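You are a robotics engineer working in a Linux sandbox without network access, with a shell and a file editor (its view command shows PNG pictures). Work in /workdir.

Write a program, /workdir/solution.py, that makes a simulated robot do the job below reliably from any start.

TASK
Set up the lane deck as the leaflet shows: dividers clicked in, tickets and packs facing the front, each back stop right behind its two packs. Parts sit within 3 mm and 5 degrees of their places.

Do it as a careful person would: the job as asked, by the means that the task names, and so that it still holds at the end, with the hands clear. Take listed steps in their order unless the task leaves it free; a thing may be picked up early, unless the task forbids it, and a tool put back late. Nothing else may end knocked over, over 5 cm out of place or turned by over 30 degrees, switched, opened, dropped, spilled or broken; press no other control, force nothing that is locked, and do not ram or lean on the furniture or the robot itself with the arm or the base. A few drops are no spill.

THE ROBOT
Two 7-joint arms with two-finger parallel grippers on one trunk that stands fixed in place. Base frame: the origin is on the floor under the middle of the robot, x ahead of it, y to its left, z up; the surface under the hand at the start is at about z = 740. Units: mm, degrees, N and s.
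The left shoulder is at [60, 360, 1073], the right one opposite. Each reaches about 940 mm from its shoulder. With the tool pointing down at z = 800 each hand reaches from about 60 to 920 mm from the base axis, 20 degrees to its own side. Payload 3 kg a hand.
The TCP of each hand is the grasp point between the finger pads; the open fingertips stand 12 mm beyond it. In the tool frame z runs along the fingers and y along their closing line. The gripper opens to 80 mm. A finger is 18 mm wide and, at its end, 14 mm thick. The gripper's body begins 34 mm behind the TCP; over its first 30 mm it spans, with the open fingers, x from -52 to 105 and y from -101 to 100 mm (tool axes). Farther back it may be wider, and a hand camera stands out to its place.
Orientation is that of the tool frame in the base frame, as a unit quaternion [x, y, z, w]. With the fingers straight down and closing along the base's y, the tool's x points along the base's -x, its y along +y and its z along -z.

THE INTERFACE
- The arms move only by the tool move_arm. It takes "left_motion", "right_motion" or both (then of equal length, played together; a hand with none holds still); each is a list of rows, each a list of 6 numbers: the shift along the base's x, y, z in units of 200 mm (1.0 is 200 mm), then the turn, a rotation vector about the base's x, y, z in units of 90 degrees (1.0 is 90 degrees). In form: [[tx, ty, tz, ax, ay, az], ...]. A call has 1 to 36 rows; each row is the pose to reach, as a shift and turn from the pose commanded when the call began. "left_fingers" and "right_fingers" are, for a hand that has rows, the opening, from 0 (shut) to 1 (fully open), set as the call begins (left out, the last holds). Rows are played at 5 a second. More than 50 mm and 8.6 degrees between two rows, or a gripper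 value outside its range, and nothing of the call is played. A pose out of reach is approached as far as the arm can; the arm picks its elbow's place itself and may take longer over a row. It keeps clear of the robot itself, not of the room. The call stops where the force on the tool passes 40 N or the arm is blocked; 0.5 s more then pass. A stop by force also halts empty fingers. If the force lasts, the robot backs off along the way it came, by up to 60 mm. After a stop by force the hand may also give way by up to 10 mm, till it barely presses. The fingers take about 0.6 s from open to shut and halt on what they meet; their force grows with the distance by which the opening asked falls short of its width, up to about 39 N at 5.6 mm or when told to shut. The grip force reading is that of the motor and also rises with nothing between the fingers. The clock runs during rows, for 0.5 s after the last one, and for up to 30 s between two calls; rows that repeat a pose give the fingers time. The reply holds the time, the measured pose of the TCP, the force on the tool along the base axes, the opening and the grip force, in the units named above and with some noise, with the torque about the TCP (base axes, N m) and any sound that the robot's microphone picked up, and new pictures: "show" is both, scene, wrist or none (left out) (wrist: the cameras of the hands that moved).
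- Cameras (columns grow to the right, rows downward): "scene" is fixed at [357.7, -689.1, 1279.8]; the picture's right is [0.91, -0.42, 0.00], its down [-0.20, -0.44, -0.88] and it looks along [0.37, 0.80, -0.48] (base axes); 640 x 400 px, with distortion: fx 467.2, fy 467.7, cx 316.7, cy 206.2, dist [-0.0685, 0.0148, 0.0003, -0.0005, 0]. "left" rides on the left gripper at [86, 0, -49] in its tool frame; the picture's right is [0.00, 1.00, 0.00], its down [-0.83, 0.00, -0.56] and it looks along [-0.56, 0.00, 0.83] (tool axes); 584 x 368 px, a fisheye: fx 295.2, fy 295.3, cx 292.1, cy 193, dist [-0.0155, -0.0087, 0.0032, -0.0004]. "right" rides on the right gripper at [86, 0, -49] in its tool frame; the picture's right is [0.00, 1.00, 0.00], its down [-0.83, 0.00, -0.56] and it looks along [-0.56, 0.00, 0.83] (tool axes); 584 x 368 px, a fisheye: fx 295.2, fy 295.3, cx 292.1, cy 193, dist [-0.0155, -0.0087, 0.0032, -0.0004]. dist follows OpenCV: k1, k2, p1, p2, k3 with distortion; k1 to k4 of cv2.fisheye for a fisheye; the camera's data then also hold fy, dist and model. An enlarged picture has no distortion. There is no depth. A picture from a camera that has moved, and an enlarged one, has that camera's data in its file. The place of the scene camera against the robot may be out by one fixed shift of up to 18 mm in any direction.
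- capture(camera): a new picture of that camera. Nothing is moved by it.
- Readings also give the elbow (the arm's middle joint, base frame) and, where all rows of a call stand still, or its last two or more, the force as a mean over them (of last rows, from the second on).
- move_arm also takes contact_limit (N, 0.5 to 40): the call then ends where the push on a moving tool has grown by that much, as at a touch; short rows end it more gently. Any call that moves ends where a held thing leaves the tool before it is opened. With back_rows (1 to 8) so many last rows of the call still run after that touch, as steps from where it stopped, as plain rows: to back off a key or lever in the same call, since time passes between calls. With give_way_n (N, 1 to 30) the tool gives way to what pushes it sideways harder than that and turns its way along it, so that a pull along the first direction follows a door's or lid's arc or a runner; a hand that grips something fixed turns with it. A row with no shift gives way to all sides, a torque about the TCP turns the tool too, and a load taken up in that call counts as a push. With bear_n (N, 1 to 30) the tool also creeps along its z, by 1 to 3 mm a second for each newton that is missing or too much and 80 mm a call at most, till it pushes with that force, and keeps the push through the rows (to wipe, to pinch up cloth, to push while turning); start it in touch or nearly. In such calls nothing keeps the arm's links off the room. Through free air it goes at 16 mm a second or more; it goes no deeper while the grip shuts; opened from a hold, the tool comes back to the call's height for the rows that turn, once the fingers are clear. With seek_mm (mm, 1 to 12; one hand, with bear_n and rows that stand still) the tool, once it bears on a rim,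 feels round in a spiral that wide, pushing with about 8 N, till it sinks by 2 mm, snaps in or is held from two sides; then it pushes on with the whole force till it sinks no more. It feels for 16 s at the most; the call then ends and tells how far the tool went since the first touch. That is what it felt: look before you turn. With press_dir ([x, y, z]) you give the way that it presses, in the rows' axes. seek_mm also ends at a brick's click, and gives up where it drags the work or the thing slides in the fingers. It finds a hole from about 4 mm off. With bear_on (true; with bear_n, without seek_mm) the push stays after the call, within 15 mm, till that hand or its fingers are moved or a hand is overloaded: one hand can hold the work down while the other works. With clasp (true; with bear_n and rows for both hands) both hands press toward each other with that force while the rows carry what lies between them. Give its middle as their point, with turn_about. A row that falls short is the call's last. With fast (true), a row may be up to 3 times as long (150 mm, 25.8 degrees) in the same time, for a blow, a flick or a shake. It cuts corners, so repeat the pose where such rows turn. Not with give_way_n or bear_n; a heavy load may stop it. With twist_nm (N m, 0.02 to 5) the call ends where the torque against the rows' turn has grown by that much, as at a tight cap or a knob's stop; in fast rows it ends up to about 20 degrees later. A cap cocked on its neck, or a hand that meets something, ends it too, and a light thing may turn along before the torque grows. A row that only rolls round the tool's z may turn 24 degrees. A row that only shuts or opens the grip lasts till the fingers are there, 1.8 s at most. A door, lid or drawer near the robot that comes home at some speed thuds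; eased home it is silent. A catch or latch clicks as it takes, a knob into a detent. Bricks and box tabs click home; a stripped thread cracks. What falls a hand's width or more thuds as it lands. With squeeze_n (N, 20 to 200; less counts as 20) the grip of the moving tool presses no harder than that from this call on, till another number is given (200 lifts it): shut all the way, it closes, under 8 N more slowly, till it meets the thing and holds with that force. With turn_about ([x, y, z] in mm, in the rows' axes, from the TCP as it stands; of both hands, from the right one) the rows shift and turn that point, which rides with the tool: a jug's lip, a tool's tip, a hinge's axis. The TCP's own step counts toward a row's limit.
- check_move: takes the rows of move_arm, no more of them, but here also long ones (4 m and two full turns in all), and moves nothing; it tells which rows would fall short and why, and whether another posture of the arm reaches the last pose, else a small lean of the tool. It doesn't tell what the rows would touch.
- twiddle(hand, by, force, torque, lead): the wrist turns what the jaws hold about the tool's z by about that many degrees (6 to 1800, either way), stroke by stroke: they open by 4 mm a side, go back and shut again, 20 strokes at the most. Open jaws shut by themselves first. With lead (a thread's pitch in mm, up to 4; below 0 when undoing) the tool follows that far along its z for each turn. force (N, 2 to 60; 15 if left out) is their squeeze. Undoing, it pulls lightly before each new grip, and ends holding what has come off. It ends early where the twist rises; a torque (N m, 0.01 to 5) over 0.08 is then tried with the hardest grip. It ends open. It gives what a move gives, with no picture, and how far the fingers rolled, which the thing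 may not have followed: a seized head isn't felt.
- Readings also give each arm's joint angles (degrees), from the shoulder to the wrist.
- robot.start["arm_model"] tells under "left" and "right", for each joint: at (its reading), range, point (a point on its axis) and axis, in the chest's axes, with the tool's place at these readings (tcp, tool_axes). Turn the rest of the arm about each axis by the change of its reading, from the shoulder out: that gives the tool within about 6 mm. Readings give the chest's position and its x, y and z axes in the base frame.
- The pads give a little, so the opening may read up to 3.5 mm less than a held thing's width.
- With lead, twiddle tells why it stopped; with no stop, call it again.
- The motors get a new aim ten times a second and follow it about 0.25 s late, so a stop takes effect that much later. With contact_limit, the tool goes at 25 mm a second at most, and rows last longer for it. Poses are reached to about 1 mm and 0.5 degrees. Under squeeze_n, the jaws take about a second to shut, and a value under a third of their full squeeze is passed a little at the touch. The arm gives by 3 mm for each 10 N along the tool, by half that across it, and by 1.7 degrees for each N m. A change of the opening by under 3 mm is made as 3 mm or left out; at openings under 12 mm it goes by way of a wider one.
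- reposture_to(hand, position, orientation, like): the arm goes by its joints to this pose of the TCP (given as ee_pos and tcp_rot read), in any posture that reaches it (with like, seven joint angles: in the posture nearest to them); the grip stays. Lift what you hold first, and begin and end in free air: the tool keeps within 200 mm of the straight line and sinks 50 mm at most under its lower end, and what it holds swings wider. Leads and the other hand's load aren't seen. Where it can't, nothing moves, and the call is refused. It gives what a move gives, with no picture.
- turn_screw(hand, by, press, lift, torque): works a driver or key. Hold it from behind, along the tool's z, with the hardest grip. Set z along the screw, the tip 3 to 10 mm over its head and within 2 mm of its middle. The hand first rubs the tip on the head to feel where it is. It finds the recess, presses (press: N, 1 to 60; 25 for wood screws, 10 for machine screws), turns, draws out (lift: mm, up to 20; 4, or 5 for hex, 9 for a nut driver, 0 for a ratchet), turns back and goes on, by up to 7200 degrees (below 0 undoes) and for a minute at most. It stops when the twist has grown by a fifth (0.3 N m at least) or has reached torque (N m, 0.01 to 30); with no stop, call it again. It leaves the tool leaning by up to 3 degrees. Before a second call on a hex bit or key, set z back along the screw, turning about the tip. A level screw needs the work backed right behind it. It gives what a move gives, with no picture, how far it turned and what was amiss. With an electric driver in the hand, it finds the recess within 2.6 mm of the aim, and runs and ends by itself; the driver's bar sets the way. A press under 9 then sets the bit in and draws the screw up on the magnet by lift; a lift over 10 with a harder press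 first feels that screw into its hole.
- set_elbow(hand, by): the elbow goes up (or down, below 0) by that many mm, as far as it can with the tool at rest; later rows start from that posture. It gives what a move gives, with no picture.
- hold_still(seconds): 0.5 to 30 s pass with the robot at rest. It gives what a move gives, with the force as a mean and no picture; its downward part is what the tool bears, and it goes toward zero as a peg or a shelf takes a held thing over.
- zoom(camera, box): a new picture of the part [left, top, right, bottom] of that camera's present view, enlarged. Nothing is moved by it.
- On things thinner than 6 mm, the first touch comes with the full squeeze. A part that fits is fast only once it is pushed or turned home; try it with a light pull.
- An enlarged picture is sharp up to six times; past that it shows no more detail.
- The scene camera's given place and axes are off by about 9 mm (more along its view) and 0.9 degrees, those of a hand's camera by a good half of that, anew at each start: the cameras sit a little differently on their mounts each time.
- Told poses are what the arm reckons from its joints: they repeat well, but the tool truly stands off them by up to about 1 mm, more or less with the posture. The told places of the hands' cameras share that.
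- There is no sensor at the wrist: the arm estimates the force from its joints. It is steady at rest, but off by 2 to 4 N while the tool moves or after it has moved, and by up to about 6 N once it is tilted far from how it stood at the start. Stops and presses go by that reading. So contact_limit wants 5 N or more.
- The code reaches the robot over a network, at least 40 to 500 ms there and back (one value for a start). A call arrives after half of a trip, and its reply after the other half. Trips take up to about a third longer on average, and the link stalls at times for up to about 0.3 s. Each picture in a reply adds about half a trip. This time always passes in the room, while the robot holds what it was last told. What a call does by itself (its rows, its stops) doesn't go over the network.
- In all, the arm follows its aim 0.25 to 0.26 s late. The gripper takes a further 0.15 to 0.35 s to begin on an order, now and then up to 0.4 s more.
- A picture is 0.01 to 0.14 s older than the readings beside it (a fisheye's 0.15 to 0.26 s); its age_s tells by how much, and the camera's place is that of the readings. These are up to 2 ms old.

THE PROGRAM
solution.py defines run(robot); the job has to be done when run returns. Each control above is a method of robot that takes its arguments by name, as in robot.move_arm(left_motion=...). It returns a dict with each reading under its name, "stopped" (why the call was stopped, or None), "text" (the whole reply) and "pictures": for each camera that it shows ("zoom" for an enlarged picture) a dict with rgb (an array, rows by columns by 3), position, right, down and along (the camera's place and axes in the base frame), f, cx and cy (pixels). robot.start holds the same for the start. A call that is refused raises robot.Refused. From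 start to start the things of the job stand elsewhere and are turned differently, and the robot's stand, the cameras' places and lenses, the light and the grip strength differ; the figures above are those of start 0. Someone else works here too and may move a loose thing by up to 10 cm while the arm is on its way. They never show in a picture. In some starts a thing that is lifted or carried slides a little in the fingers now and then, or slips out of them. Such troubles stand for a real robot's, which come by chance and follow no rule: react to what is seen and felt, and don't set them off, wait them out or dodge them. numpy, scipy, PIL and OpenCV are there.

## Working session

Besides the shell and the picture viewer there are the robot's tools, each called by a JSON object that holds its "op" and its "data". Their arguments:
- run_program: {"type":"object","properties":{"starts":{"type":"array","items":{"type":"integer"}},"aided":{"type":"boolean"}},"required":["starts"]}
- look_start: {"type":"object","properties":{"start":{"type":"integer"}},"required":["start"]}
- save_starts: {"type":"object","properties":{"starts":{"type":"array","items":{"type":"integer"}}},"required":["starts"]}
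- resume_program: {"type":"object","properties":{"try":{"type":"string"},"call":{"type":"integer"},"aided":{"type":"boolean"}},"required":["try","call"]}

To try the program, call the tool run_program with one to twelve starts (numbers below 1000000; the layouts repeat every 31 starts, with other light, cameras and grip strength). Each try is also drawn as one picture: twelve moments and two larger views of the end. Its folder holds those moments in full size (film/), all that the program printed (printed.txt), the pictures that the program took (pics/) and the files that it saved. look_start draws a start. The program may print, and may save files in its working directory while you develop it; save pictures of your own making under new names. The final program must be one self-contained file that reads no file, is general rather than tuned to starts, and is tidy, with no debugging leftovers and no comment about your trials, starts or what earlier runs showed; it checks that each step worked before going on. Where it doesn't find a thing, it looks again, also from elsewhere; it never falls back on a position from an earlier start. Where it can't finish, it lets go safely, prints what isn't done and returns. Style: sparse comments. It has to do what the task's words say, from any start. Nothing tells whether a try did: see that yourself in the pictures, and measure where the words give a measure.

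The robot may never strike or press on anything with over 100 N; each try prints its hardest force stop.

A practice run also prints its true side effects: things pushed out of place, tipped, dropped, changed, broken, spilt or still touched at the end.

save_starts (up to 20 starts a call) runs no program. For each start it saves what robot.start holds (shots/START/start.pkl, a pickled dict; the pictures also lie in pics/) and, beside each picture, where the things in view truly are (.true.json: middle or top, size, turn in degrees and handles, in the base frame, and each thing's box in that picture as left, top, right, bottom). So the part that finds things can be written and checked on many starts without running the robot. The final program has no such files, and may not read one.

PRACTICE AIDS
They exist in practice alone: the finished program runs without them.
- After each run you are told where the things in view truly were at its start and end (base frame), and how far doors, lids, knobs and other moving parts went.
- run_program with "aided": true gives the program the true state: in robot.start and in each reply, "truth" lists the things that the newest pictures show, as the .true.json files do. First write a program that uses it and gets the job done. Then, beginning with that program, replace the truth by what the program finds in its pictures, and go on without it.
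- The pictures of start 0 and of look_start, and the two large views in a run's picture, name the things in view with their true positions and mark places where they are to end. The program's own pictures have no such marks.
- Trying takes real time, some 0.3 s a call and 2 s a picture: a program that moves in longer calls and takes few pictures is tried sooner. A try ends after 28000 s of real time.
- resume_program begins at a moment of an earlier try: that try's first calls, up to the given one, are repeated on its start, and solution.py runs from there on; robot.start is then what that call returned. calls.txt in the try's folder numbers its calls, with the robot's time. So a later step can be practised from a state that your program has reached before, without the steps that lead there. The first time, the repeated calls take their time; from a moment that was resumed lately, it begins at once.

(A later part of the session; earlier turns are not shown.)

View /workdir/v/a.png

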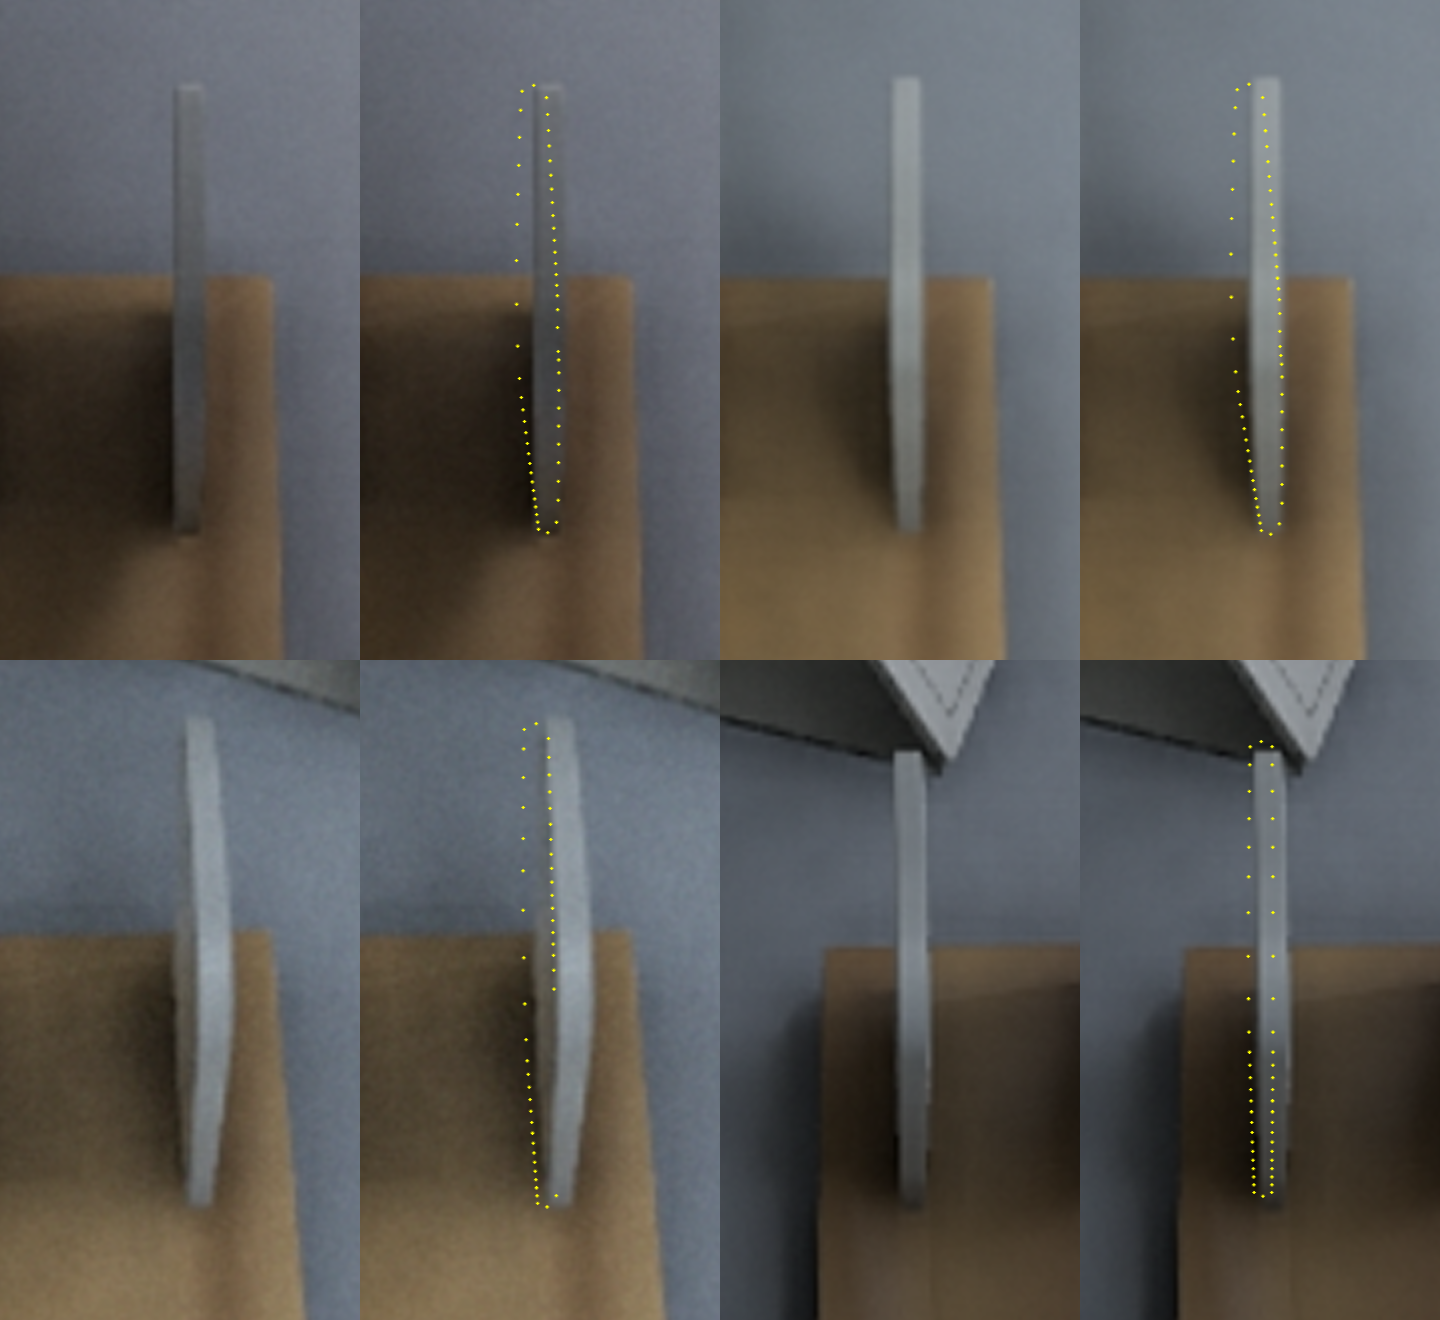

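```bash
cd /workdir && ls && wc -l src/*.py && cat mk.sh && cat src/a_core.py src/b1_shapes.py
```

```text
__pycache__
b1.py
base.py
cache_011_33.pkl
cache_011_34.pkl
cache_011_37.pkl
cache_011_47.pkl
cache_011_51.pkl
cache_011_54.pkl
cache_011_56.pkl
cache_011_57.pkl
d1.txt
d2.txt
deckfit.pkl
dev_rec.py
dry.py
dv.py
exp.py
fins.pkl
fitdeck.py
hull.py
hulls.pkl
mk.sh
mkres.py
mont.py
off.py
pics
rec0.pkl
rec1.pkl
runs
shots
solution.py
src
start0
stats.py
t1.py
t10.py
t11.py
t12.py
t13.py
t14.py
t15.py
t16.py
t17.py
t18.py
t19.py
t2.py
t20.py
t21.py
t22.py
t23.py
t24.py
t25.pkl
t25.py
t26.py
t3.py
t4.py
t5.py
t6.py
t7.py
t8.py
t9.py
v
  121 src/a_core.py
  186 src/b1_shapes.py
  320 src/b2_view.py
  156 src/b3_search.py
  181 src/c_hand.py
   86 src/d_grips.py
  180 src/e_bench.py
  584 src/f_job.py
 1814 total
#!/bin/bash
cd /workdir; cat src/*.py dev_rec.py ${1:-exp.py} > solution.py; python3 -m py_compile solution.py
"""Sets up the lane deck: dividers, price fences, two rows of packs, back stops."""
from collections import Counter
from functools import lru_cache
from itertools import product

import cv2
import numpy as np
from scipy.ndimage import gaussian_filter1d
from scipy.spatial import ConvexHull
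from scipy.spatial.transform import Rotation

# Poses are 4x4 matrices in the base frame; mm, degrees, N.
X, Y, Z = np.eye(3)
FINGERS_DOWN = np.diag([-1.0, 1.0, -1.0, 1.0])
TIP = 12.0
TABLE_Z = 740.0


class Trouble(Exception):
    """A step did not work; near: where things may now lie otherwise than thought."""

    def __init__(self, text, near=None):
        super().__init__(text)
        self.near = near


def shift(x=0.0, y=0.0, z=0.0):
    T = np.eye(4)
    T[:3, 3] = x, y, z
    return T


def turn(x=0.0, y=0.0, z=0.0):
    T = np.eye(4)
    T[:3, :3] = cv2.Rodrigues(np.radians([x, y, z]))[0]
    return T


def frame(point, z, y):
    T = shift(*point)
    T[:3, :3] = np.c_[np.cross(y, z), y, z]
    return T


def twist(v):
    return shift(*v[:3]) @ turn(*v[3:6])


def inv(T):
    U = np.eye(4)
    U[:3, :3] = T[:3, :3].T
    U[:3, 3] = -T[:3, :3].T @ T[:3, 3]
    return U


def carry(T, points):
    return np.asarray(points, float) @ T[:3, :3].T + T[:3, 3]


def rotvec(T):
    return Rotation.from_matrix(T[:3, :3]).as_rotvec(degrees=True)


def apart(A, B):
    return np.linalg.norm(A[:3, 3] - B[:3, 3]), np.linalg.norm(rotvec(inv(A) @ B))


def heading(v):
    return np.degrees(np.arctan2(v[1], v[0]))


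def wrap(angle, middle=0.0):
    return (angle - middle + 180.0) % 360.0 - 180.0 + middle


def unit(v):
    return v / (np.linalg.norm(v, axis=-1, keepdims=True) + 1e-12)


def tool(point, yaw, pitch=0.0):
    """Fingers down; at yaw 0 the camera looks along +x, and pitch tips its view down."""
    return shift(*point) @ turn(z=yaw) @ turn(y=pitch) @ FINGERS_DOWN


def at_height(T, z):
    return shift(z=z - T[2, 3]) @ T


def solve(residuals, x, rounds=2):
    """Gauss-Newton; residuals(x) gives (measurements, priors), the former weighted robustly."""
    for _ in range(rounds):
        n = len(residuals(x)[0])
        r = np.concatenate(residuals(x))
        J = np.array([np.concatenate(residuals(x + 1e-3 * e)) - r for e in np.eye(len(x))]).T / 1e-3
        step, w = np.zeros(len(x)), np.ones(len(r))
        for softness in (8.0, 4.0, 2.0, 2.0):
            w[:n] = 1.0 / (1.0 + ((r + J @ step)[:n] / softness) ** 2)
            step = np.linalg.solve(J.T @ (J * w[:, None]) + 1e-9 * np.eye(len(x)), -J.T @ (w * r))
        x = x + step
    return x


def told_pose(picture):
    T = shift(*picture["position"])
    u, _, vt = np.linalg.svd(np.array([picture["right"], picture["down"], picture["along"]], float).T)
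    T[:3, :3] = u @ vt
    return T


def lens(picture, local):
    """Pixels of points given in the camera's own axes."""
    x, y, z = local[..., 0], local[..., 1], local[..., 2]
    if picture.get("model") == "fisheye":
        r = np.hypot(x, y) + 1e-9
        t = np.minimum(np.arctan2(r, z), 1.5)
        k = picture["dist"]
        s = t * (1 + t * t * (k[0] + t * t * (k[1] + t * t * (k[2] + t * t * k[3])))) / r
    else:
        s = 1.0 / np.maximum(z, 1.0)
    return np.stack([picture["cx"] + picture["f"] * x * s,
                     picture["cy"] + picture.get("fy", picture["f"]) * y * s], -1)


# ---------------------------------------------------------------- shapes

def box(x, y, z):
    return np.array([[a, b, c] for a in x for b in y for c in z], float)


def plate(half, thick, low, high, radii):
    """An upright plate along x whose two top corners are rounded."""
    profile = [(-half, low), (half, low)]
    for side, r in zip((-1, 1), radii):
        profile += [(side * (half - r + r * np.cos(a)), high - r + r * np.sin(a))
                    for a in np.linspace(0, np.pi / 2, 5)]
    return np.array([[x, y, z] for x, z in profile for y in (-thick / 2, thick / 2)])


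def mirrored(points):
    return np.unique([[a * x, b * y, z] for x, y, z in points for a in (-1, 1) for b in (-1, 1)], axis=0)


class Shape:
    """A union of convex pieces, with its edges cut into short lengths.

    rims: lines that stand in for the edges of the last piece, a thin sheet in the xz plane.
    """

    def __init__(self, *pieces, step=4.0, rims=()):
        self.pieces, self.planes = pieces, []
        edges = []

        def add(a, b, one, other):
            n = max(1, int(round(np.linalg.norm(b - a) / step)))
            edges.extend([*(a + (m + 0.5) * (b - a) / n), *(b - a) / n, *one, *other, number] for m in range(n))

        for number, points in enumerate(pieces):
            hull = ConvexHull(points)
            self.planes.append(np.unique(hull.equations.round(5), axis=0))
            for i, k in np.ndindex(hull.neighbors.shape) if points is not pieces[-1] or not rims else ():
                one, other = hull.equations[[i, hull.neighbors[i, k]], :3]
                if hull.neighbors[i, k] > i and one @ other < 0.9999:
                    add(*points[np.delete(hull.simplices[i], k)], one, other)
        for rim in rims:
            for a, b in zip(rim, rim[1:]):
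                out = 1e-4 * np.cross(Y, b - a)
                add(a, b, out + Y, out - Y)
        edges = np.array(edges)
        self.point, self.run, self.one, self.other = (edges[:, k:k + 3] for k in (0, 3, 6, 9))
        self.piece = edges[:, 12].astype(int)
        self.corners = np.vstack(pieces)
        self.middle = (self.corners.min(0) + self.corners.max(0)) / 2
        self.radius = np.linalg.norm(self.corners - self.middle, axis=1).max()
        self.skin = np.vstack([self.point, self.corners])

    def depth(self, points):
        """Distance of points from the shape (a lower bound); below zero inside."""
        return np.min([(points @ p[:, :3].T + p[:, 3]).max(1) for p in self.planes], axis=0)

    def crossed(self, eye, points, reach=1.0, grown=0.0, skip=None):
        """Whether the sight lines from the eye to reach times as far as the points meet the shape."""
        hit = np.zeros(len(points), bool)
        for number, planes in enumerate(self.planes):
            height = planes[:, :3] @ eye + planes[:, 3] - grown
            if height.max() <= 0:
                continue
            rate = (points - eye) @ planes[:, :3].T
            t = -height / np.where(np.abs(rate) < 1e-9, 1e-9, rate)
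            enter = np.where(rate < 0, t, 0.0).max(1)
            leave = np.where(rate >= 0, t, reach).min(1)
            hit |= (enter < np.minimum(leave, reach)) & (True if skip is None else skip != number)
        return hit


class Kind:
    """A sort of thing. Its frame: x along it, z up from its foot; its front looks along -y.

    rests: rolls about x at which it stays on a table. prints: white patches as (y, x, x, z, z).
    bridge: half the widest gap in its colour. bulk: the room that it takes up, if not its shape.
    """

    def __init__(self, name, shape, rests=(0,), rough=0.15, prints=(), bridge=0.0, bulk=None):
        self.name, self.shape, self.bulk = name, shape, bulk or shape
        self.rests, self.rough, self.prints, self.bridge = rests, rough, prints, bridge
        self.half, _, self.height = self.bulk.corners.max(0)
        inner = shape.point - shape.middle
        inner = np.vstack([inner - np.clip(inner, -2.0, 2.0), 0.5 * inner])
        probes = [np.zeros(3)]
        while len(probes) < 28:
            probes.append(inner[np.linalg.norm(inner[:, None] - probes, axis=2).min(1).argmax()])
        self.probes = np.array(probes)


def pouch(*seals):
    """A pack with the wavy rims of its two seals, each given by its span of z and its x and y from the foot up."""
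    rims = []
    for span, x, y in seals:
        rim, inward = np.c_[x, y, np.linspace(*span, len(x))], 5.0 * np.sign(x[0]) * X
        rim = np.vstack([rim[0] * [1, 0.6, 1] - inward, rim, rim[-1] * [1, 0.6, 1] - inward])
        rims.append(rim if x[0] > 0 else rim[::-1])
    return Shape(*PACK.shape.pieces, step=3.3, rims=rims)


DIVIDER = Kind("divider", Shape(box((-58.7, 58.7), (-7, 7), (0, 9.5)), plate(58.7, 3, 9.5, 51, (10, 20))), (0, 97, -97))
FENCE = Kind("price fence", Shape(box((-36, 36), (-2, 2), (0, 40))), (90,), prints=[(-2, -22, 22, 19, 34)], bridge=9.0)
STOP = Kind("back stop", Shape(plate(23, 3, 11, 84, (14, 14)), box((-15, 15), (-1.5, 1.5), (0, 11))), (90,))
PACK = Kind("pack", Shape(mirrored([(17.5, 4.5, 0), (17, 11.5, 8), (16, 11.3, 43.5), (16, 4.5, 54.5),
                                    (23.5, 8, 12), (23.5, 8, 45.5), (28, 1.5, 4.5), (27, 1.5, 47)]),
                          box((-33.5, 33.5), (-0.8, 0.8), (0, 56))), (0, 90), rough=0.9,
            prints=[(-11.5, -20, 20, 27, 47), (-11.5, 8, 20, 10, 20), (11.5, -20, -2, 9, 23)], bridge=11.0,
            bulk=Shape(box((-36, 36), (-13, 13), (0, 56))))
POUCHES = {
    "green": pouch(((-0.3, 55.6), (-35.7, -32.8, -34.1, -34.6, -32.5, -34.2, -37), (1.3, 0.8, -2, -1.4, 1.4, 0.7, -2)),
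                   ((-0.2, 53.9), (33.2, 34.7, 33, 32.3, 33.5, 34.5, 33.3), (2.4, 1.6, -1.4, -0.3, 1.8, 2.2, -0.7))),
    "orange": pouch(((-0.5, 54.2), (-34.7, -32.8, -34.3, -33.6, -31.6, -34.3, -36.2), (1.7, 3, 2.4, 4.6, 8.2, 7.2, 0)),
                    ((-1, 55.8), (33.2, 34, 34.3, 31.2, 33.2, 34.9, 33.5), (5.3, 7.4, 2.2, -1, 2.6, 5, 3.3))),
    "violet": pouch(((-0.5, 55), (-33.6, -33.9, -34.5, -32.5, -32.5, -35.3, -34.3), (3, -0.5, -1.6, 1.6, 3.5, 1.2, 1)),
                    ((-0.4, 54), (35.9, 35, 32, 33, 34.7, 32.9, 34.3), (1.2, -1.6, -2.1, 0.5, 0.6, -2.3, -1.3)))}
RACK = Kind("rack", Shape(box((-94.5, 94.5), (-56, 56), (0, 16)), step=6.0), rough=0.4, bridge=28.0)
RACK_SLOTS = [(x, y, 6.0) for x in (-46.0, 64.0) for y in (-40.0, 0.0, 40.0)]
LEAFLET = Kind("leaflet", Shape(np.array([[x, y, z] for x in (-212, 212) for y, z in ((0, 0), (143, 264), (143, 0))]),
                                step=12.0), rough=0.8)

# The deck's frame: x to the back, y to the left, z up from the floor of its lanes.
DECK_HEIGHT = 28.0
DECK = Shape(box((-61, 66), (-136, 136), (-DECK_HEIGHT, -0.5)), box((-75, -61), (-136, 136), (-DECK_HEIGHT, 3.5)),
             step=8.0)
GROOVES = (-120.0, -40.0, 40.0, 120.0)
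LANES = {"green": 80.0, "orange": 0.0, "violet": -80.0}
FENCE_X, PACK_X, STOP_X = -68.0, (-46.0, -18.0), 0.0


def hole_rims():
    """Rims of the deck's holes: point, run, and direction away from the hole."""
    holes = [(0.0, y, -0.4, 59.8, 7.5) for y in GROOVES]
    for y in LANES.values():
        holes += [(STOP_X, y, -0.4, 2.25, 15.55), (STOP_X + 28, y, -0.4, 2.25, 15.55), (FENCE_X, y, 3.6, 2.75, 36.7)]
    rims = []
    for x, y, z, *halves in holes:
        for axis in (0, 1):
            out, run = np.eye(3)[axis], np.eye(3)[1 - axis]
            span = max(halves[1 - axis] - 1.5, 1.0)
            n = int(np.ceil(span / 5.0))
            for side in ((1,) if halves[axis] > 50 else (-1, 1)):
                for k in range(n):
                    point = [x, y, z] + side * halves[axis] * out + ((2 * k + 1) / n - 1) * span * run
                    rims.append([*point, *(2 * span / n * run), *(side * out)])
    return np.array(rims)


RIMS = hole_rims()
LEAFLET_EDGE = np.array([[x, 0, 0, 10, 0, 0, 0, 1, 0] for x in range(-205, 206, 10)], float)


@lru_cache(maxsize=None)
def gripper(gap):
    """The hand in its tool frame."""
    pieces = [box((-20, 20), (-101, 101), (-105, -34)), box((-50, 50), (-50, 50), (-230, -95)),
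              box((82, 118), (-17, 17), (-76, -33)), box((20, 82), (-8, 8), (-110, -55)),
              box((-54, -20), (-17, 17), (-95, -42))]
    for side in (-1, 1):
        inner = side * gap / 2
        pad = box((-9, 9), (inner, inner + side * 14.5), (-7, TIP))
        shank = np.vstack([box((-9, 9), (inner + side * 6, inner + side * 14.5), (-7,)),
                           box((-11, 11), (inner + side * 14, inner + side * 27), (-24, -34))])
        pieces += [pad, shank]
    return Shape(*pieces, step=6.0)


def clearance(solid, others, enough=30.0):
    """Least distance from a solid, a (shape, pose) pair, to the others; below zero where they overlap."""
    shape, back = solid[0], inv(solid[1])
    for other, pose in others:
        T = back @ pose
        if shape.depth(carry(T, other.middle[None]))[0] - other.radius < enough:
            enough = min(enough, shape.depth(carry(T, other.skin)).min(), other.depth(carry(inv(T), shape.skin)).min())
    return enough


def hidden(eye, points, solids, grown=1.0):
    hit = np.zeros(len(points), bool)
    for shape, pose in solids:
        back = inv(pose)
        start, ends = carry(back, eye), carry(back, points)
        if np.linalg.norm(np.cross(unit(ends - start), shape.middle - start), axis=1).min(initial=1e9) < shape.radius:
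            hit |= shape.crossed(start, ends, 0.995, grown)
    return hit
```

```bash
cd /workdir && cat src/b2_view.py src/b3_search.py
```

```text
# ---------------------------------------------------------------- seeing

# Hue from, hue to, least and most saturation.
TINTS = {"blue": (208, 247, 0.33, 1.0), "violet": (249, 300, 0.25, 1.0), "green": (80, 160, 0.24, 1.0),
         "orange": (8, 31, 0.36, 1.0), "deep orange": (8, 28.5, 0.55, 1.0), "wood": (27.5, 44, 0.25, 0.66)}


class Thing:
    def __init__(self, kind, colour, pose):
        self.kind, self.colour, self.pose = kind, colour, pose
        self.place, self.clicked = None, False

    @property
    def tint(self):
        return "deep orange" if self.kind is FENCE and self.colour == "orange" else self.colour

    @property
    def solid(self):
        return POUCHES[self.colour] if self.kind is PACK else self.kind.shape, self.pose

    @property
    def bulk(self):
        return self.kind.bulk, self.pose

    @property
    def middle(self):
        return carry(self.pose, self.kind.shape.middle)

    @property
    def upright(self):
        return self.pose[2, 2] > 0.9

    def corners(self, margin=0.0):
        points = carry(self.pose, self.kind.shape.corners)
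        return (points[:, None] + box(*[(-margin, margin)] * 3)).reshape(-1, 3)

    def moved(self, pose):
        return Thing(self.kind, self.colour, pose)

    def flips(self):
        """The thing, and the three half turns of it that fill the same room."""
        middle = shift(*self.kind.shape.middle)
        return [self.moved(self.pose @ middle @ turn(*axis) @ inv(middle))
                for axis in ((0, 0, 0), (0, 0, 180), (180, 0, 0), (0, 180, 0))]

    def ways(self):
        """The half turns that count as the same."""
        return self.flips()[:2] if self.kind is STOP else [self]

    def stood(self):
        """The same, set straight on its foot if it leans only a little."""
        if self.pose[2, 2] < 0.99:
            return self
        return self.moved(shift(*self.pose[:3, 3]) @ turn(z=heading(self.pose[:, 0])))

    def clamped(self):
        """Of a thing given in the tool frame: the same, squarely between the pads."""
        side = self.pose[:3, np.abs(self.pose[1, :3]).argmax()]
        thing = self.moved(turn(*np.degrees(np.cross(side, np.sign(side[1]) * Y))) @ self.pose)
        return self.moved(shift(y=-thing.middle[1]) @ thing.pose)

    def lowered(self, floor):
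        return self.moved(shift(z=floor - self.corners()[:, 2].min()) @ self.pose)

    def __str__(self):
        return f"{self.colour} {self.kind.name}" if self.colour in LANES else self.kind.name


class View:
    """A picture from a hand's camera; hands lists the grippers' solids at that moment."""

    def __init__(self, picture, hand, hands=()):
        self.picture, self.hand, self.hands = picture, hand, list(hands)
        self.told = told_pose(picture)
        self.nudge = np.zeros(6)
        self.size = np.array(picture["rgb"].shape[1::-1])
        rgb = cv2.GaussianBlur(picture["rgb"].astype(np.float32), (0, 0), 0.7)
        few = rgb[::4, ::4].reshape(-1, 3)
        plain = few[(np.ptp(few, axis=1) < 0.2 * few.max(1)) & (few.max(1) > 50) & (few.max(1) < 235)]
        grey = np.median(plain, axis=0) if len(plain) > 300 else np.ones(3)
        self.rgb = rgb * (grey.mean() / grey).astype(np.float32)
        self.masks = {}

    @property
    def pose(self):
        return self.told @ twist(self.hand.skew + self.nudge)

    def project(self, points):
        return lens(self.picture, carry(inv(self.pose), points))

    def shows(self, points, border=3.0):
        uv = self.project(points)
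        inside = ((uv > border) & (uv < self.size - 1 - border)).all(-1)
        ahead = unit(carry(inv(self.pose), points))[..., 2]
        return inside & (ahead > (0.56 if self.picture.get("model") == "fisheye" else 0.2))

    def sample(self, image, points):
        uv = self.project(points).astype(np.float32)
        flat = uv.reshape(len(uv), -1, 2)
        values = cv2.remap(image, flat[..., 0], flat[..., 1], cv2.INTER_LINEAR, borderMode=cv2.BORDER_REPLICATE)
        return values.reshape(uv.shape[:-1] + image.shape[2:])

    def scale(self, points):
        """Pixels for each mm at these points."""
        local = carry(inv(self.pose), points)
        far = np.linalg.norm(local, axis=-1) if self.picture.get("model") == "fisheye" else local[..., 2]
        return self.picture["f"] / np.maximum(far, 10.0)

    def hidden(self, points, solids, grown=1.0):
        return hidden(self.pose[:3, 3], points, [*solids, *self.hands], grown)

    def mask(self, tint):
        if tint not in self.masks:
            h, s, v = cv2.split(cv2.cvtColor(self.rgb / 255, cv2.COLOR_RGB2HSV))
            if tint == "white":
                floor = cv2.medianBlur(cv2.resize(np.uint8(np.clip(v, 0, 1) * 255), None, fx=0.25, fy=0.25), 45)
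                found = (s < 0.2) & (v * 255 > 1.13 * cv2.resize(floor, tuple(self.size)))
            elif tint == "pale":
                found = s < 0.25
            else:
                low, high, pale, deep = TINTS[tint]
                found = (h > low) & (h < high) & (s > pale) & (s <= deep) & (s * v > 0.045)
            self.masks[tint] = found.astype(np.float32)
        return self.masks[tint]

    def paint(self, solid):
        image = np.zeros(self.size[::-1], np.uint8)
        shape, pose = solid
        for number, piece in enumerate(shape.pieces):
            points = carry(pose, np.vstack([piece, shape.point[shape.piece == number]]))
            if carry(inv(self.pose), points)[:, 2].min() > 10.0:
                uv = np.clip(self.project(points), -2e3, 2e3)
                cv2.fillConvexPoly(image, cv2.convexHull(np.int32(uv * 8)), 1, shift=3)
        return image > 0

    def edges(self, points, runs, outs, reach, tint):
        """Seeks the picture's edges beside model edges.

        Gives for each the normal of the plane through the camera and the edge found (camera axes),
        whether one was found, and whether the tint covers both sides, which hides it.
        """
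        across = unit(np.cross(runs, points - self.pose[:3, 3]))
        across *= np.where((across * outs).sum(1) < 0, -1.0, 1.0)[:, None]
        scale = self.scale(points)
        pitch = np.maximum(reach / 16.0, 0.35 / scale)
        steps = np.arange(-24, 25)[None, :] * pitch[:, None]
        grid = (points[:, None, None] + steps[:, :, None, None] * across[:, None, None]
                + np.linspace(-0.4, 0.4, 5)[None, None, :, None] * runs[:, None, None])
        blur = max(1.0, 0.8 / np.median(pitch * scale))
        slope = gaussian_filter1d(self.sample(self.rgb, grid).mean(2), blur, axis=1, order=1)
        strength = slope.mean(2) if tint == "hole" else np.sqrt((slope ** 2).mean(2))
        score, merged = strength * blur, np.zeros(len(points), bool)
        if tint in TINTS or tint == "white":
            share = self.sample(self.mask(tint), grid).mean(2)
            fall = -gaussian_filter1d(share, 2 * blur, axis=1, order=1) * 5 * blur
            score = score * np.clip(fall, 0, 1) * (fall > 0.3)
            merged = share[:, 16:40].mean(1) > 0.9
        limit = np.maximum(reach, 2.5 / scale)[:, None]
        score = np.where(np.abs(steps) <= limit, score * (1 - 0.4 * (steps / limit) ** 2), 0.0)
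        rows = np.arange(len(points))
        best = score[:, 3:-3].argmax(1) + 3
        found = score[rows, best] > 1.5
        best += strength[rows[:, None], best[:, None] + np.arange(-2, 3)].argmax(1) - 2
        a, b, c = (strength[rows, best + k] for k in (-1, 0, 1))
        found &= (b >= a) & (b >= c)
        offset = steps[rows, best] + pitch * np.clip(0.5 * (a - c) / (a - 2 * b + c - 1e-9), -1, 1)
        back = inv(self.pose)
        normal = unit(np.cross(runs @ back[:3, :3].T, carry(back, points + offset[:, None] * across)))
        return normal, found, merged


def outline(view, thing, solids, creases=False):
    """The model edges of a thing that should show in a view."""
    shape, pose = thing.solid
    eye = carry(inv(pose), view.pose[:3, 3])
    sight = unit(eye - shape.point)
    one, other = (sight * shape.one).sum(1), (sight * shape.other).sum(1)
    keep = (one > 0) != (other > 0)
    if creases:
        keep |= (one > 0.15) & (other > 0.15) & ((shape.one * shape.other).sum(1) < 0.5)
    keep &= np.linalg.norm(np.cross(unit(shape.run), sight), axis=1) > 0.25
    x, y, z = shape.point.T
    for side, left, right, low, high in thing.kind.prints if thing.kind is PACK else ():
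        keep &= ~((y / side > 0.5) & (x > left - 6) & (x < right + 6) & (z > low - 2) & (z < high + 2))
    index = np.nonzero(keep)[0]
    index = index[~shape.crossed(eye, shape.point[index], 2.0, 0.05, shape.piece[index])]
    points = carry(pose, shape.point[index])
    return index[view.shows(points) & ~view.hidden(points, solids)]


def measure(thing, views, solids, reach, tint):
    """For each view: model points, planes that they should lie in, spread, and edges in view."""
    shape, turned = thing.solid[0], thing.pose[:3, :3].T
    rough = np.where(shape.piece == 1, min(thing.kind.rough, 0.4), thing.kind.rough)
    marks = []
    for view in views:
        index = outline(view, thing, solids, creases=tint is None)
        if len(index):
            points = carry(thing.pose, shape.point[index])
            outs = (shape.one[index] + shape.other[index]) @ turned
            normal, found, merged = view.edges(points, shape.run[index] @ turned, outs, reach, tint)
            spread = np.hypot(rough[index], 0.4 / view.scale(points))
            marks.append((inv(view.pose), shape.point[index][found], normal[found], spread[found],
                          (found | ~merged).sum()))
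    return marks


def misfit(marks, pose):
    return np.concatenate([np.zeros(0)] + [(carry(back @ pose, points) * normal).sum(1) / spread
                                           for back, points, normal, spread, _ in marks])


def fit(thing, views, freedom, reaches, solids=(), pivot=None):
    """Fits a thing's outline to the views; gives it, and the share of its outline that matches.

    freedom: spread of shifts and turns along the axes of pivot (by default, the base's at its middle).
    A plate that stands in a slot may always lean.
    """
    tint = None if thing.kind is STOP else thing.tint
    if pivot is None and thing.kind in (FENCE, STOP) and thing.upright:
        pivot, freedom = thing.stood().pose @ shift(z=5.0), np.maximum(freedom, (0, 0, 0, 3.0, 0, 0))
    pivot = shift(*thing.middle) if pivot is None else pivot
    local, freedom = inv(pivot) @ thing.pose, np.array(freedom, float)
    x, marks = np.zeros(6), []
    for reach in reaches:
        marks = measure(thing, views, solids, reach, tint)
        if sum(len(mark[1]) for mark in marks) < 6:
            return thing, 0.0
        loose = max(1.0, reach / (8 * np.median(np.concatenate([mark[3] for mark in marks]))))
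        x = solve(lambda v: (misfit(marks, pivot @ twist(v) @ local) / loose, 2 * v / freedom), x, 1)
        thing = thing.moved(pivot @ twist(x) @ local)
    matched = np.exp(-0.5 * (misfit(marks, thing.pose) / 3.0) ** 2).sum()
    return thing, matched / max(sum(mark[4] for mark in marks), 15)


def spot(views, pose, marks, span, yaws=(0.0,), solids=()):
    """Slides and turns a pattern of dark-to-light edges over its plane; gives the best pose and its match."""
    cell, best = 2.0, (0.0, pose)
    n = (np.array(span) / cell).astype(int)
    sides = [np.rint((marks[:, :2] + side * 2.0 * marks[:, 6:8]) / cell).astype(int) for side in (-1, 1)]
    edge = np.abs(sides).max((0, 1))
    xs, ys = (np.arange(-m, m + 1) * cell for m in n + edge)
    lights = [np.log(view.rgb.mean(2) + 8) for view in views]
    free = [~view.hidden(carry(pose, marks[:, :3]), solids) if solids else np.ones(len(marks), bool) for view in views]
    for yaw in yaws:
        frame, score = pose @ turn(z=yaw), np.zeros(2 * n + 1, np.float32)
        for z in np.unique(marks[:, 2]):
            cells = carry(frame, np.stack(np.meshgrid(xs, ys, [z], indexing="ij"), -1)[:, :, 0])
            for view, light, usable in zip(views, lights, free):
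                plan = np.where(view.shows(cells), view.sample(light, cells), np.nan)
                for k in np.nonzero(usable & (marks[:, 2] == z))[0]:
                    dark, bright = (plan[i:i + len(score), j:j + score.shape[1]] for i, j in (s[k] + edge for s in sides))
                    score += np.fmin(np.fmax(bright - dark, 0.0), 0.25)
        match = score.max() / (0.25 * max(np.sum(free), 10))
        if match > best[0]:
            best = (match, frame @ shift(*(np.unravel_index(score.argmax(), score.shape) - n) * cell))
    return best[1], best[0]


def rim_marks(view, deck, reach, solids):
    """Rim points found in a view, the planes that they should lie in, their spread, and the rims in view."""
    points = carry(deck, RIMS[:, :3])
    rims = RIMS[view.shows(points) & ~view.hidden(points, solids, 2.0)]
    if not len(rims):
        return np.zeros((0, 3)), np.zeros((0, 3)), np.zeros(0), 0
    points = carry(deck, rims[:, :3])
    normal, found, _ = view.edges(points, rims[:, 3:6] @ deck[:3, :3].T, rims[:, 6:9] @ deck[:3, :3].T, reach, "hole")
    return rims[found, :3], normal[found], np.hypot(0.15, 0.3 / view.scale(points[found])), len(rims)


def rim_misfit(camera, deck, marks):
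    return (carry(inv(camera) @ deck, marks[0]) * marks[1]).sum(1) / marks[2]


SKEW = np.array([4.0, 4.0, 4.0, 0.5, 0.5, 0.5])
WOBBLE = np.array([0.3, 0.3, 0.3, 0.05, 0.05, 0.05])


def register(views, deck, reaches, solids=(), loose=(3.0, 3.0, 0.01, 1.0), wobble=WOBBLE, hands=()):
    """Fits the deck's pose, each view's own small error and, for the given hands, the camera's mounting.

    Gives the deck's pose and the share of the rims in view that match.
    """
    first = 4 + 6 * len(hands)
    spread = np.r_[loose, np.tile(SKEW, len(hands)), np.tile(wobble, len(views))]
    x = np.r_[np.zeros(4), np.ravel([hand.skew for hand in hands]), np.ravel([view.nudge for view in views])]

    def apply(v):
        for hand, skew in zip(hands, v[4:first].reshape(-1, 6)):
            hand.skew = skew
        for view, nudge in zip(views, v[first:].reshape(-1, 6)):
            view.nudge = nudge
        return deck @ shift(*v[:3]) @ turn(z=v[3])

    def errors(v):
        pose = apply(v)
        return np.concatenate([rim_misfit(view.pose, pose, mark) for view, mark in zip(views, marks)])

    for reach in reaches:
        pose = apply(x)
        marks = [rim_marks(view, pose, reach, solids) for view in views]
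        x = solve(lambda v: (errors(v) / max(1.0, reach / 1.2), 2 * v / spread), x, 2)
    return apply(x), (np.abs(errors(x)) < 3.5).sum() / max(sum(mark[3] for mark in marks), 20)


def calibrate(views, deck):
    """Finds the deck's pose together with the mounting errors of the cameras that took the views."""
    good = []
    for view in views:
        seen = spot([view], deck, RIMS, (30, 30), (-3, -1.5, 0, 1.5, 3))[0]
        error = inv(view.pose) @ deck @ inv(seen) @ view.pose
        view.nudge = np.r_[error[:3, 3], rotvec(error)]
        if register([view], deck, (4, 2.5, 1.5, 1.2), loose=[0.01] * 4, wobble=4 * SKEW)[1] > 0.75:
            good.append(view)
    hands = list({view.hand for view in views})
    if any(sum(view.hand is hand for view in good) < 3 for hand in hands):
        raise Trouble("the deck's holes do not show in the pictures")
    return register(good, deck, (1.2, 1.2), loose=(30.0, 30.0, 0.7, 10.0), hands=hands)[0]


# ---------------------------------------------------------------- searching

LEVEL = (12.0, 12.0, 0.01, 0.01, 0.01, 12.0)
FREE = (12.0, 12.0, 12.0, 15.0, 15.0, 15.0)


def distances(mask):
    return cv2.distanceTransform(np.uint8(~mask), cv2.DIST_L2, 3)


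def opened(mask, reach):
    """A mask without its thin strokes."""
    return distances(distances(~mask) > reach) <= reach


def best_views(thing, views):
    """The views that show a thing, without the distant ones."""
    views = sorted((view for view in views if view.shows(thing.corners()).mean() > 0.5),
                   key=lambda view: -view.scale(thing.middle))
    return views[:3] + [view for view in views[3:] if view.scale(thing.middle) > 0.8 * views[0].scale(thing.middle)]


def patches(view, thing, scale):
    """Where a thing's tint shows, with the prints on it filled in."""
    mask = view.mask(thing.tint) > 0
    return mask | ~opened(~mask, thing.kind.bridge * scale) if thing.kind.bridge else mask


def filled(thing, views, solids):
    """The share of a thing's body that shows its tint; a stop need only be pale."""
    points, shown = carry(thing.pose, thing.kind.probes + thing.kind.shape.middle), []
    for view in views:
        mask = view.mask("pale") if thing.kind is STOP else patches(view, thing, view.scale(thing.middle))
        shown += list(view.sample(np.float32(mask), points)[view.shows(points) & ~view.hidden(points, solids)])
    return sum(shown) / max(len(shown), 8)


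def print_match(thing, views, solids):
    """How well the white prints lie where they should, from -1 to 1."""
    kind, total, weights = thing.kind, 0.0, 0.0
    x, z = np.mgrid[-18:18.1:2.0, 0.2 * kind.height:0.82 * kind.height:2.0].reshape(2, -1)
    for view in views if kind.prints else ():
        facing = unit(carry(inv(thing.pose), view.pose[:3, 3]) - kind.shape.middle)[1]
        y = np.sign(facing) * abs(kind.prints[0][0])
        points = carry(thing.pose, np.c_[x, np.full(len(x), y), z])
        seen = view.shows(points) & ~view.hidden(points, solids)
        due = np.any([(side == y) & (x >= a) & (x <= b) & (z >= c) & (z <= d) for side, a, b, c, d in kind.prints], 0)
        plain = view.sample(np.float32(opened(view.mask(thing.colour) > 0, 0.9 * view.scale(thing.middle))), points)
        weight = max(abs(facing) - 0.25, 0.0) ** 2 * min(view.scale(thing.middle), 1.5) * seen / len(x)
        total += weight @ (2 * np.abs(plain - due) - 1)
        weights += weight.sum()
    return total / max(weights, 0.05)


def fit_any_way(thing, views, freedom, reaches, solids, pivot=None):
    """As fit, for that half turn of the thing which the views show; without clear signs, the thing as it is."""
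    tried = []
    for number, flip in enumerate(thing.flips()):
        flip, support = fit(flip, views, freedom, reaches, solids, pivot)
        rating = support + print_match(flip, views, solids) + 0.015 * (number == 0) + 0.3 * flip.upright
        tried.append((rating, flip, support))
    return max(tried, key=lambda entry: entry[0])[1:]


def best_fit(fitter, guesses, *args):
    """Fits the first guess, and the others too if it matches only in part."""
    thing, support = fitter(guesses[0], *args)
    if support > 0.85 or len(guesses) == 1:
        return thing, support
    other = max((fitter(guess, *args) for guess in guesses[1:]), key=lambda entry: entry[1])
    return other if other[1] > support + 0.1 else (thing, support)


def overlap(one, other):
    points = carry(inv(other.pose) @ one.pose, one.kind.probes + one.kind.shape.middle)
    return (other.kind.shape.depth(points) < 1.0).mean() > 0.2


class Hull:
    """For each cell of a box of room, how well all views agree that a tint is there."""

    CELL = 4.0

    def __init__(self, views, low, high):
        self.views, self.low = views, np.array(low, float)
        axes = [np.arange(a, b, self.CELL, dtype=np.float32) for a, b in zip(low, high)]
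        cells = np.stack(np.meshgrid(*axes, indexing="ij"), -1)
        self.shape = cells.shape[:3]
        cells = cells.reshape(len(cells), -1, 3)
        self.maps = [np.where(view.shows(cells)[..., None], view.project(cells), -9).astype(np.float32)
                     for view in views]
        self.count = np.maximum(2.0, sum(uv[..., 0] > 0 for uv in self.maps))

    def agreement(self, sort, known):
        total = 0.0
        for view, uv in zip(self.views, self.maps):
            scale = view.scale(view.pose[:3, 3] + view.pose[:3, 2] * (TABLE_Z - view.pose[2, 3]) / view.pose[2, 2])
            image = np.clip(1.0 - distances(patches(view, sort, scale)) / (3.0 * scale), -2.0, 1.0).astype(np.float32)
            for other in ("blue", *LANES):
                image[(view.mask(other) > 0) & (image < -0.3)] = -0.3
            for solid in [thing.solid for thing in known] + view.hands:
                image[view.paint(solid)] = 0.0
            total = total + cv2.remap(image, uv, None, cv2.INTER_LINEAR)
        return (total / self.count).reshape(self.shape).astype(np.float32)

    def guesses(self, sort, known, floor, most):
        """Poses that lie within the tint: resting on the floor, or any at all if floor is None."""
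        kind, volume = sort.kind, self.agreement(sort, known)
        if floor is None:
            turns = [turn(z=yaw) @ turn(x=roll) @ turn(y=pitch) for roll in range(0, 180, 15)
                     for yaw in range(0, 180, 12) for pitch in range(0, 180, 30)]
        else:
            turns = [turn(z=yaw) @ turn(x=roll) for roll in kind.rests for yaw in range(0, 180, 5)]
        margin = int(np.linalg.norm(kind.probes, axis=1).max() / self.CELL) + 2
        padded = np.pad(volume, margin, constant_values=-1.0)
        padded[:, :, margin - 1] = padded[:, :, margin]
        strides = np.array(padded.strides) // padded.itemsize
        cells = np.argwhere(volume > max(0.25, np.partition(volume.ravel(), -4000)[-4000] if floor is None else 0))
        found = []
        for T in turns:
            pose, some = T @ shift(*-kind.shape.middle), cells
            if floor is not None:
                pose = sort.moved(pose).lowered(floor).pose
                some = cells[cells[:, 2] == round((carry(pose, kind.shape.middle)[2] - self.low[2]) / self.CELL)]
            steps = np.rint(carry(T, kind.probes) / self.CELL).astype(int) @ strides
            score = padded.ravel()[((some + margin) @ strides)[:, None] + steps].mean(1)
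            found += [(score[i], self.low + some[i] * self.CELL, T, pose)
                      for i in np.argsort(-score)[:3 if floor is None else 40]]
        chosen = []
        for score, middle, T, pose in sorted(found, key=lambda entry: -entry[0]):
            if score < 0.15 or len(chosen) == most:
                break
            if all(np.linalg.norm(middle - at) > (50 if kind is RACK else 14) or np.abs(np.diag(T.T @ U)).min() < 0.94 for at, U, _ in chosen):
                chosen.append((middle, T, sort.moved(shift(*middle * [1, 1, floor is None]) @ pose)))
        return [thing for _, _, thing in chosen]

    def seek(self, sort, known, fixed, wanted, floor=TABLE_Z, least=0.3):
        """Finds up to the wanted number of things of a sort besides the known ones; fixed solids may hide them."""
        found, freedom = [], FREE if floor is None else LEVEL
        while len(found) < wanted:
            solids = [thing.solid for thing in known + found] + fixed
            tried = []
            for guess in self.guesses(sort, known + found, floor, 4 + 3 * (wanted - len(found)) + 8 * (floor is None)):
                views = best_views(guess, self.views)
                thing, support = (fit_any_way if sort.kind is PACK else fit)(guess, views, freedom, (8, 5, 3), solids)
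                if clearance(thing.solid, fixed) > -4.0:
                    tried.append((support * filled(thing, views, solids), thing, views))
            before = len(found)
            for support, thing, views in sorted(tried, key=lambda entry: -entry[0]):
                if support > least and len(found) < wanted and not any(overlap(thing, other) for other in known + found):
                    found.append(fit_any_way(thing, views, freedom, (4, 2), solids)[0])
            if len(found) == before:
                break
        return found
```

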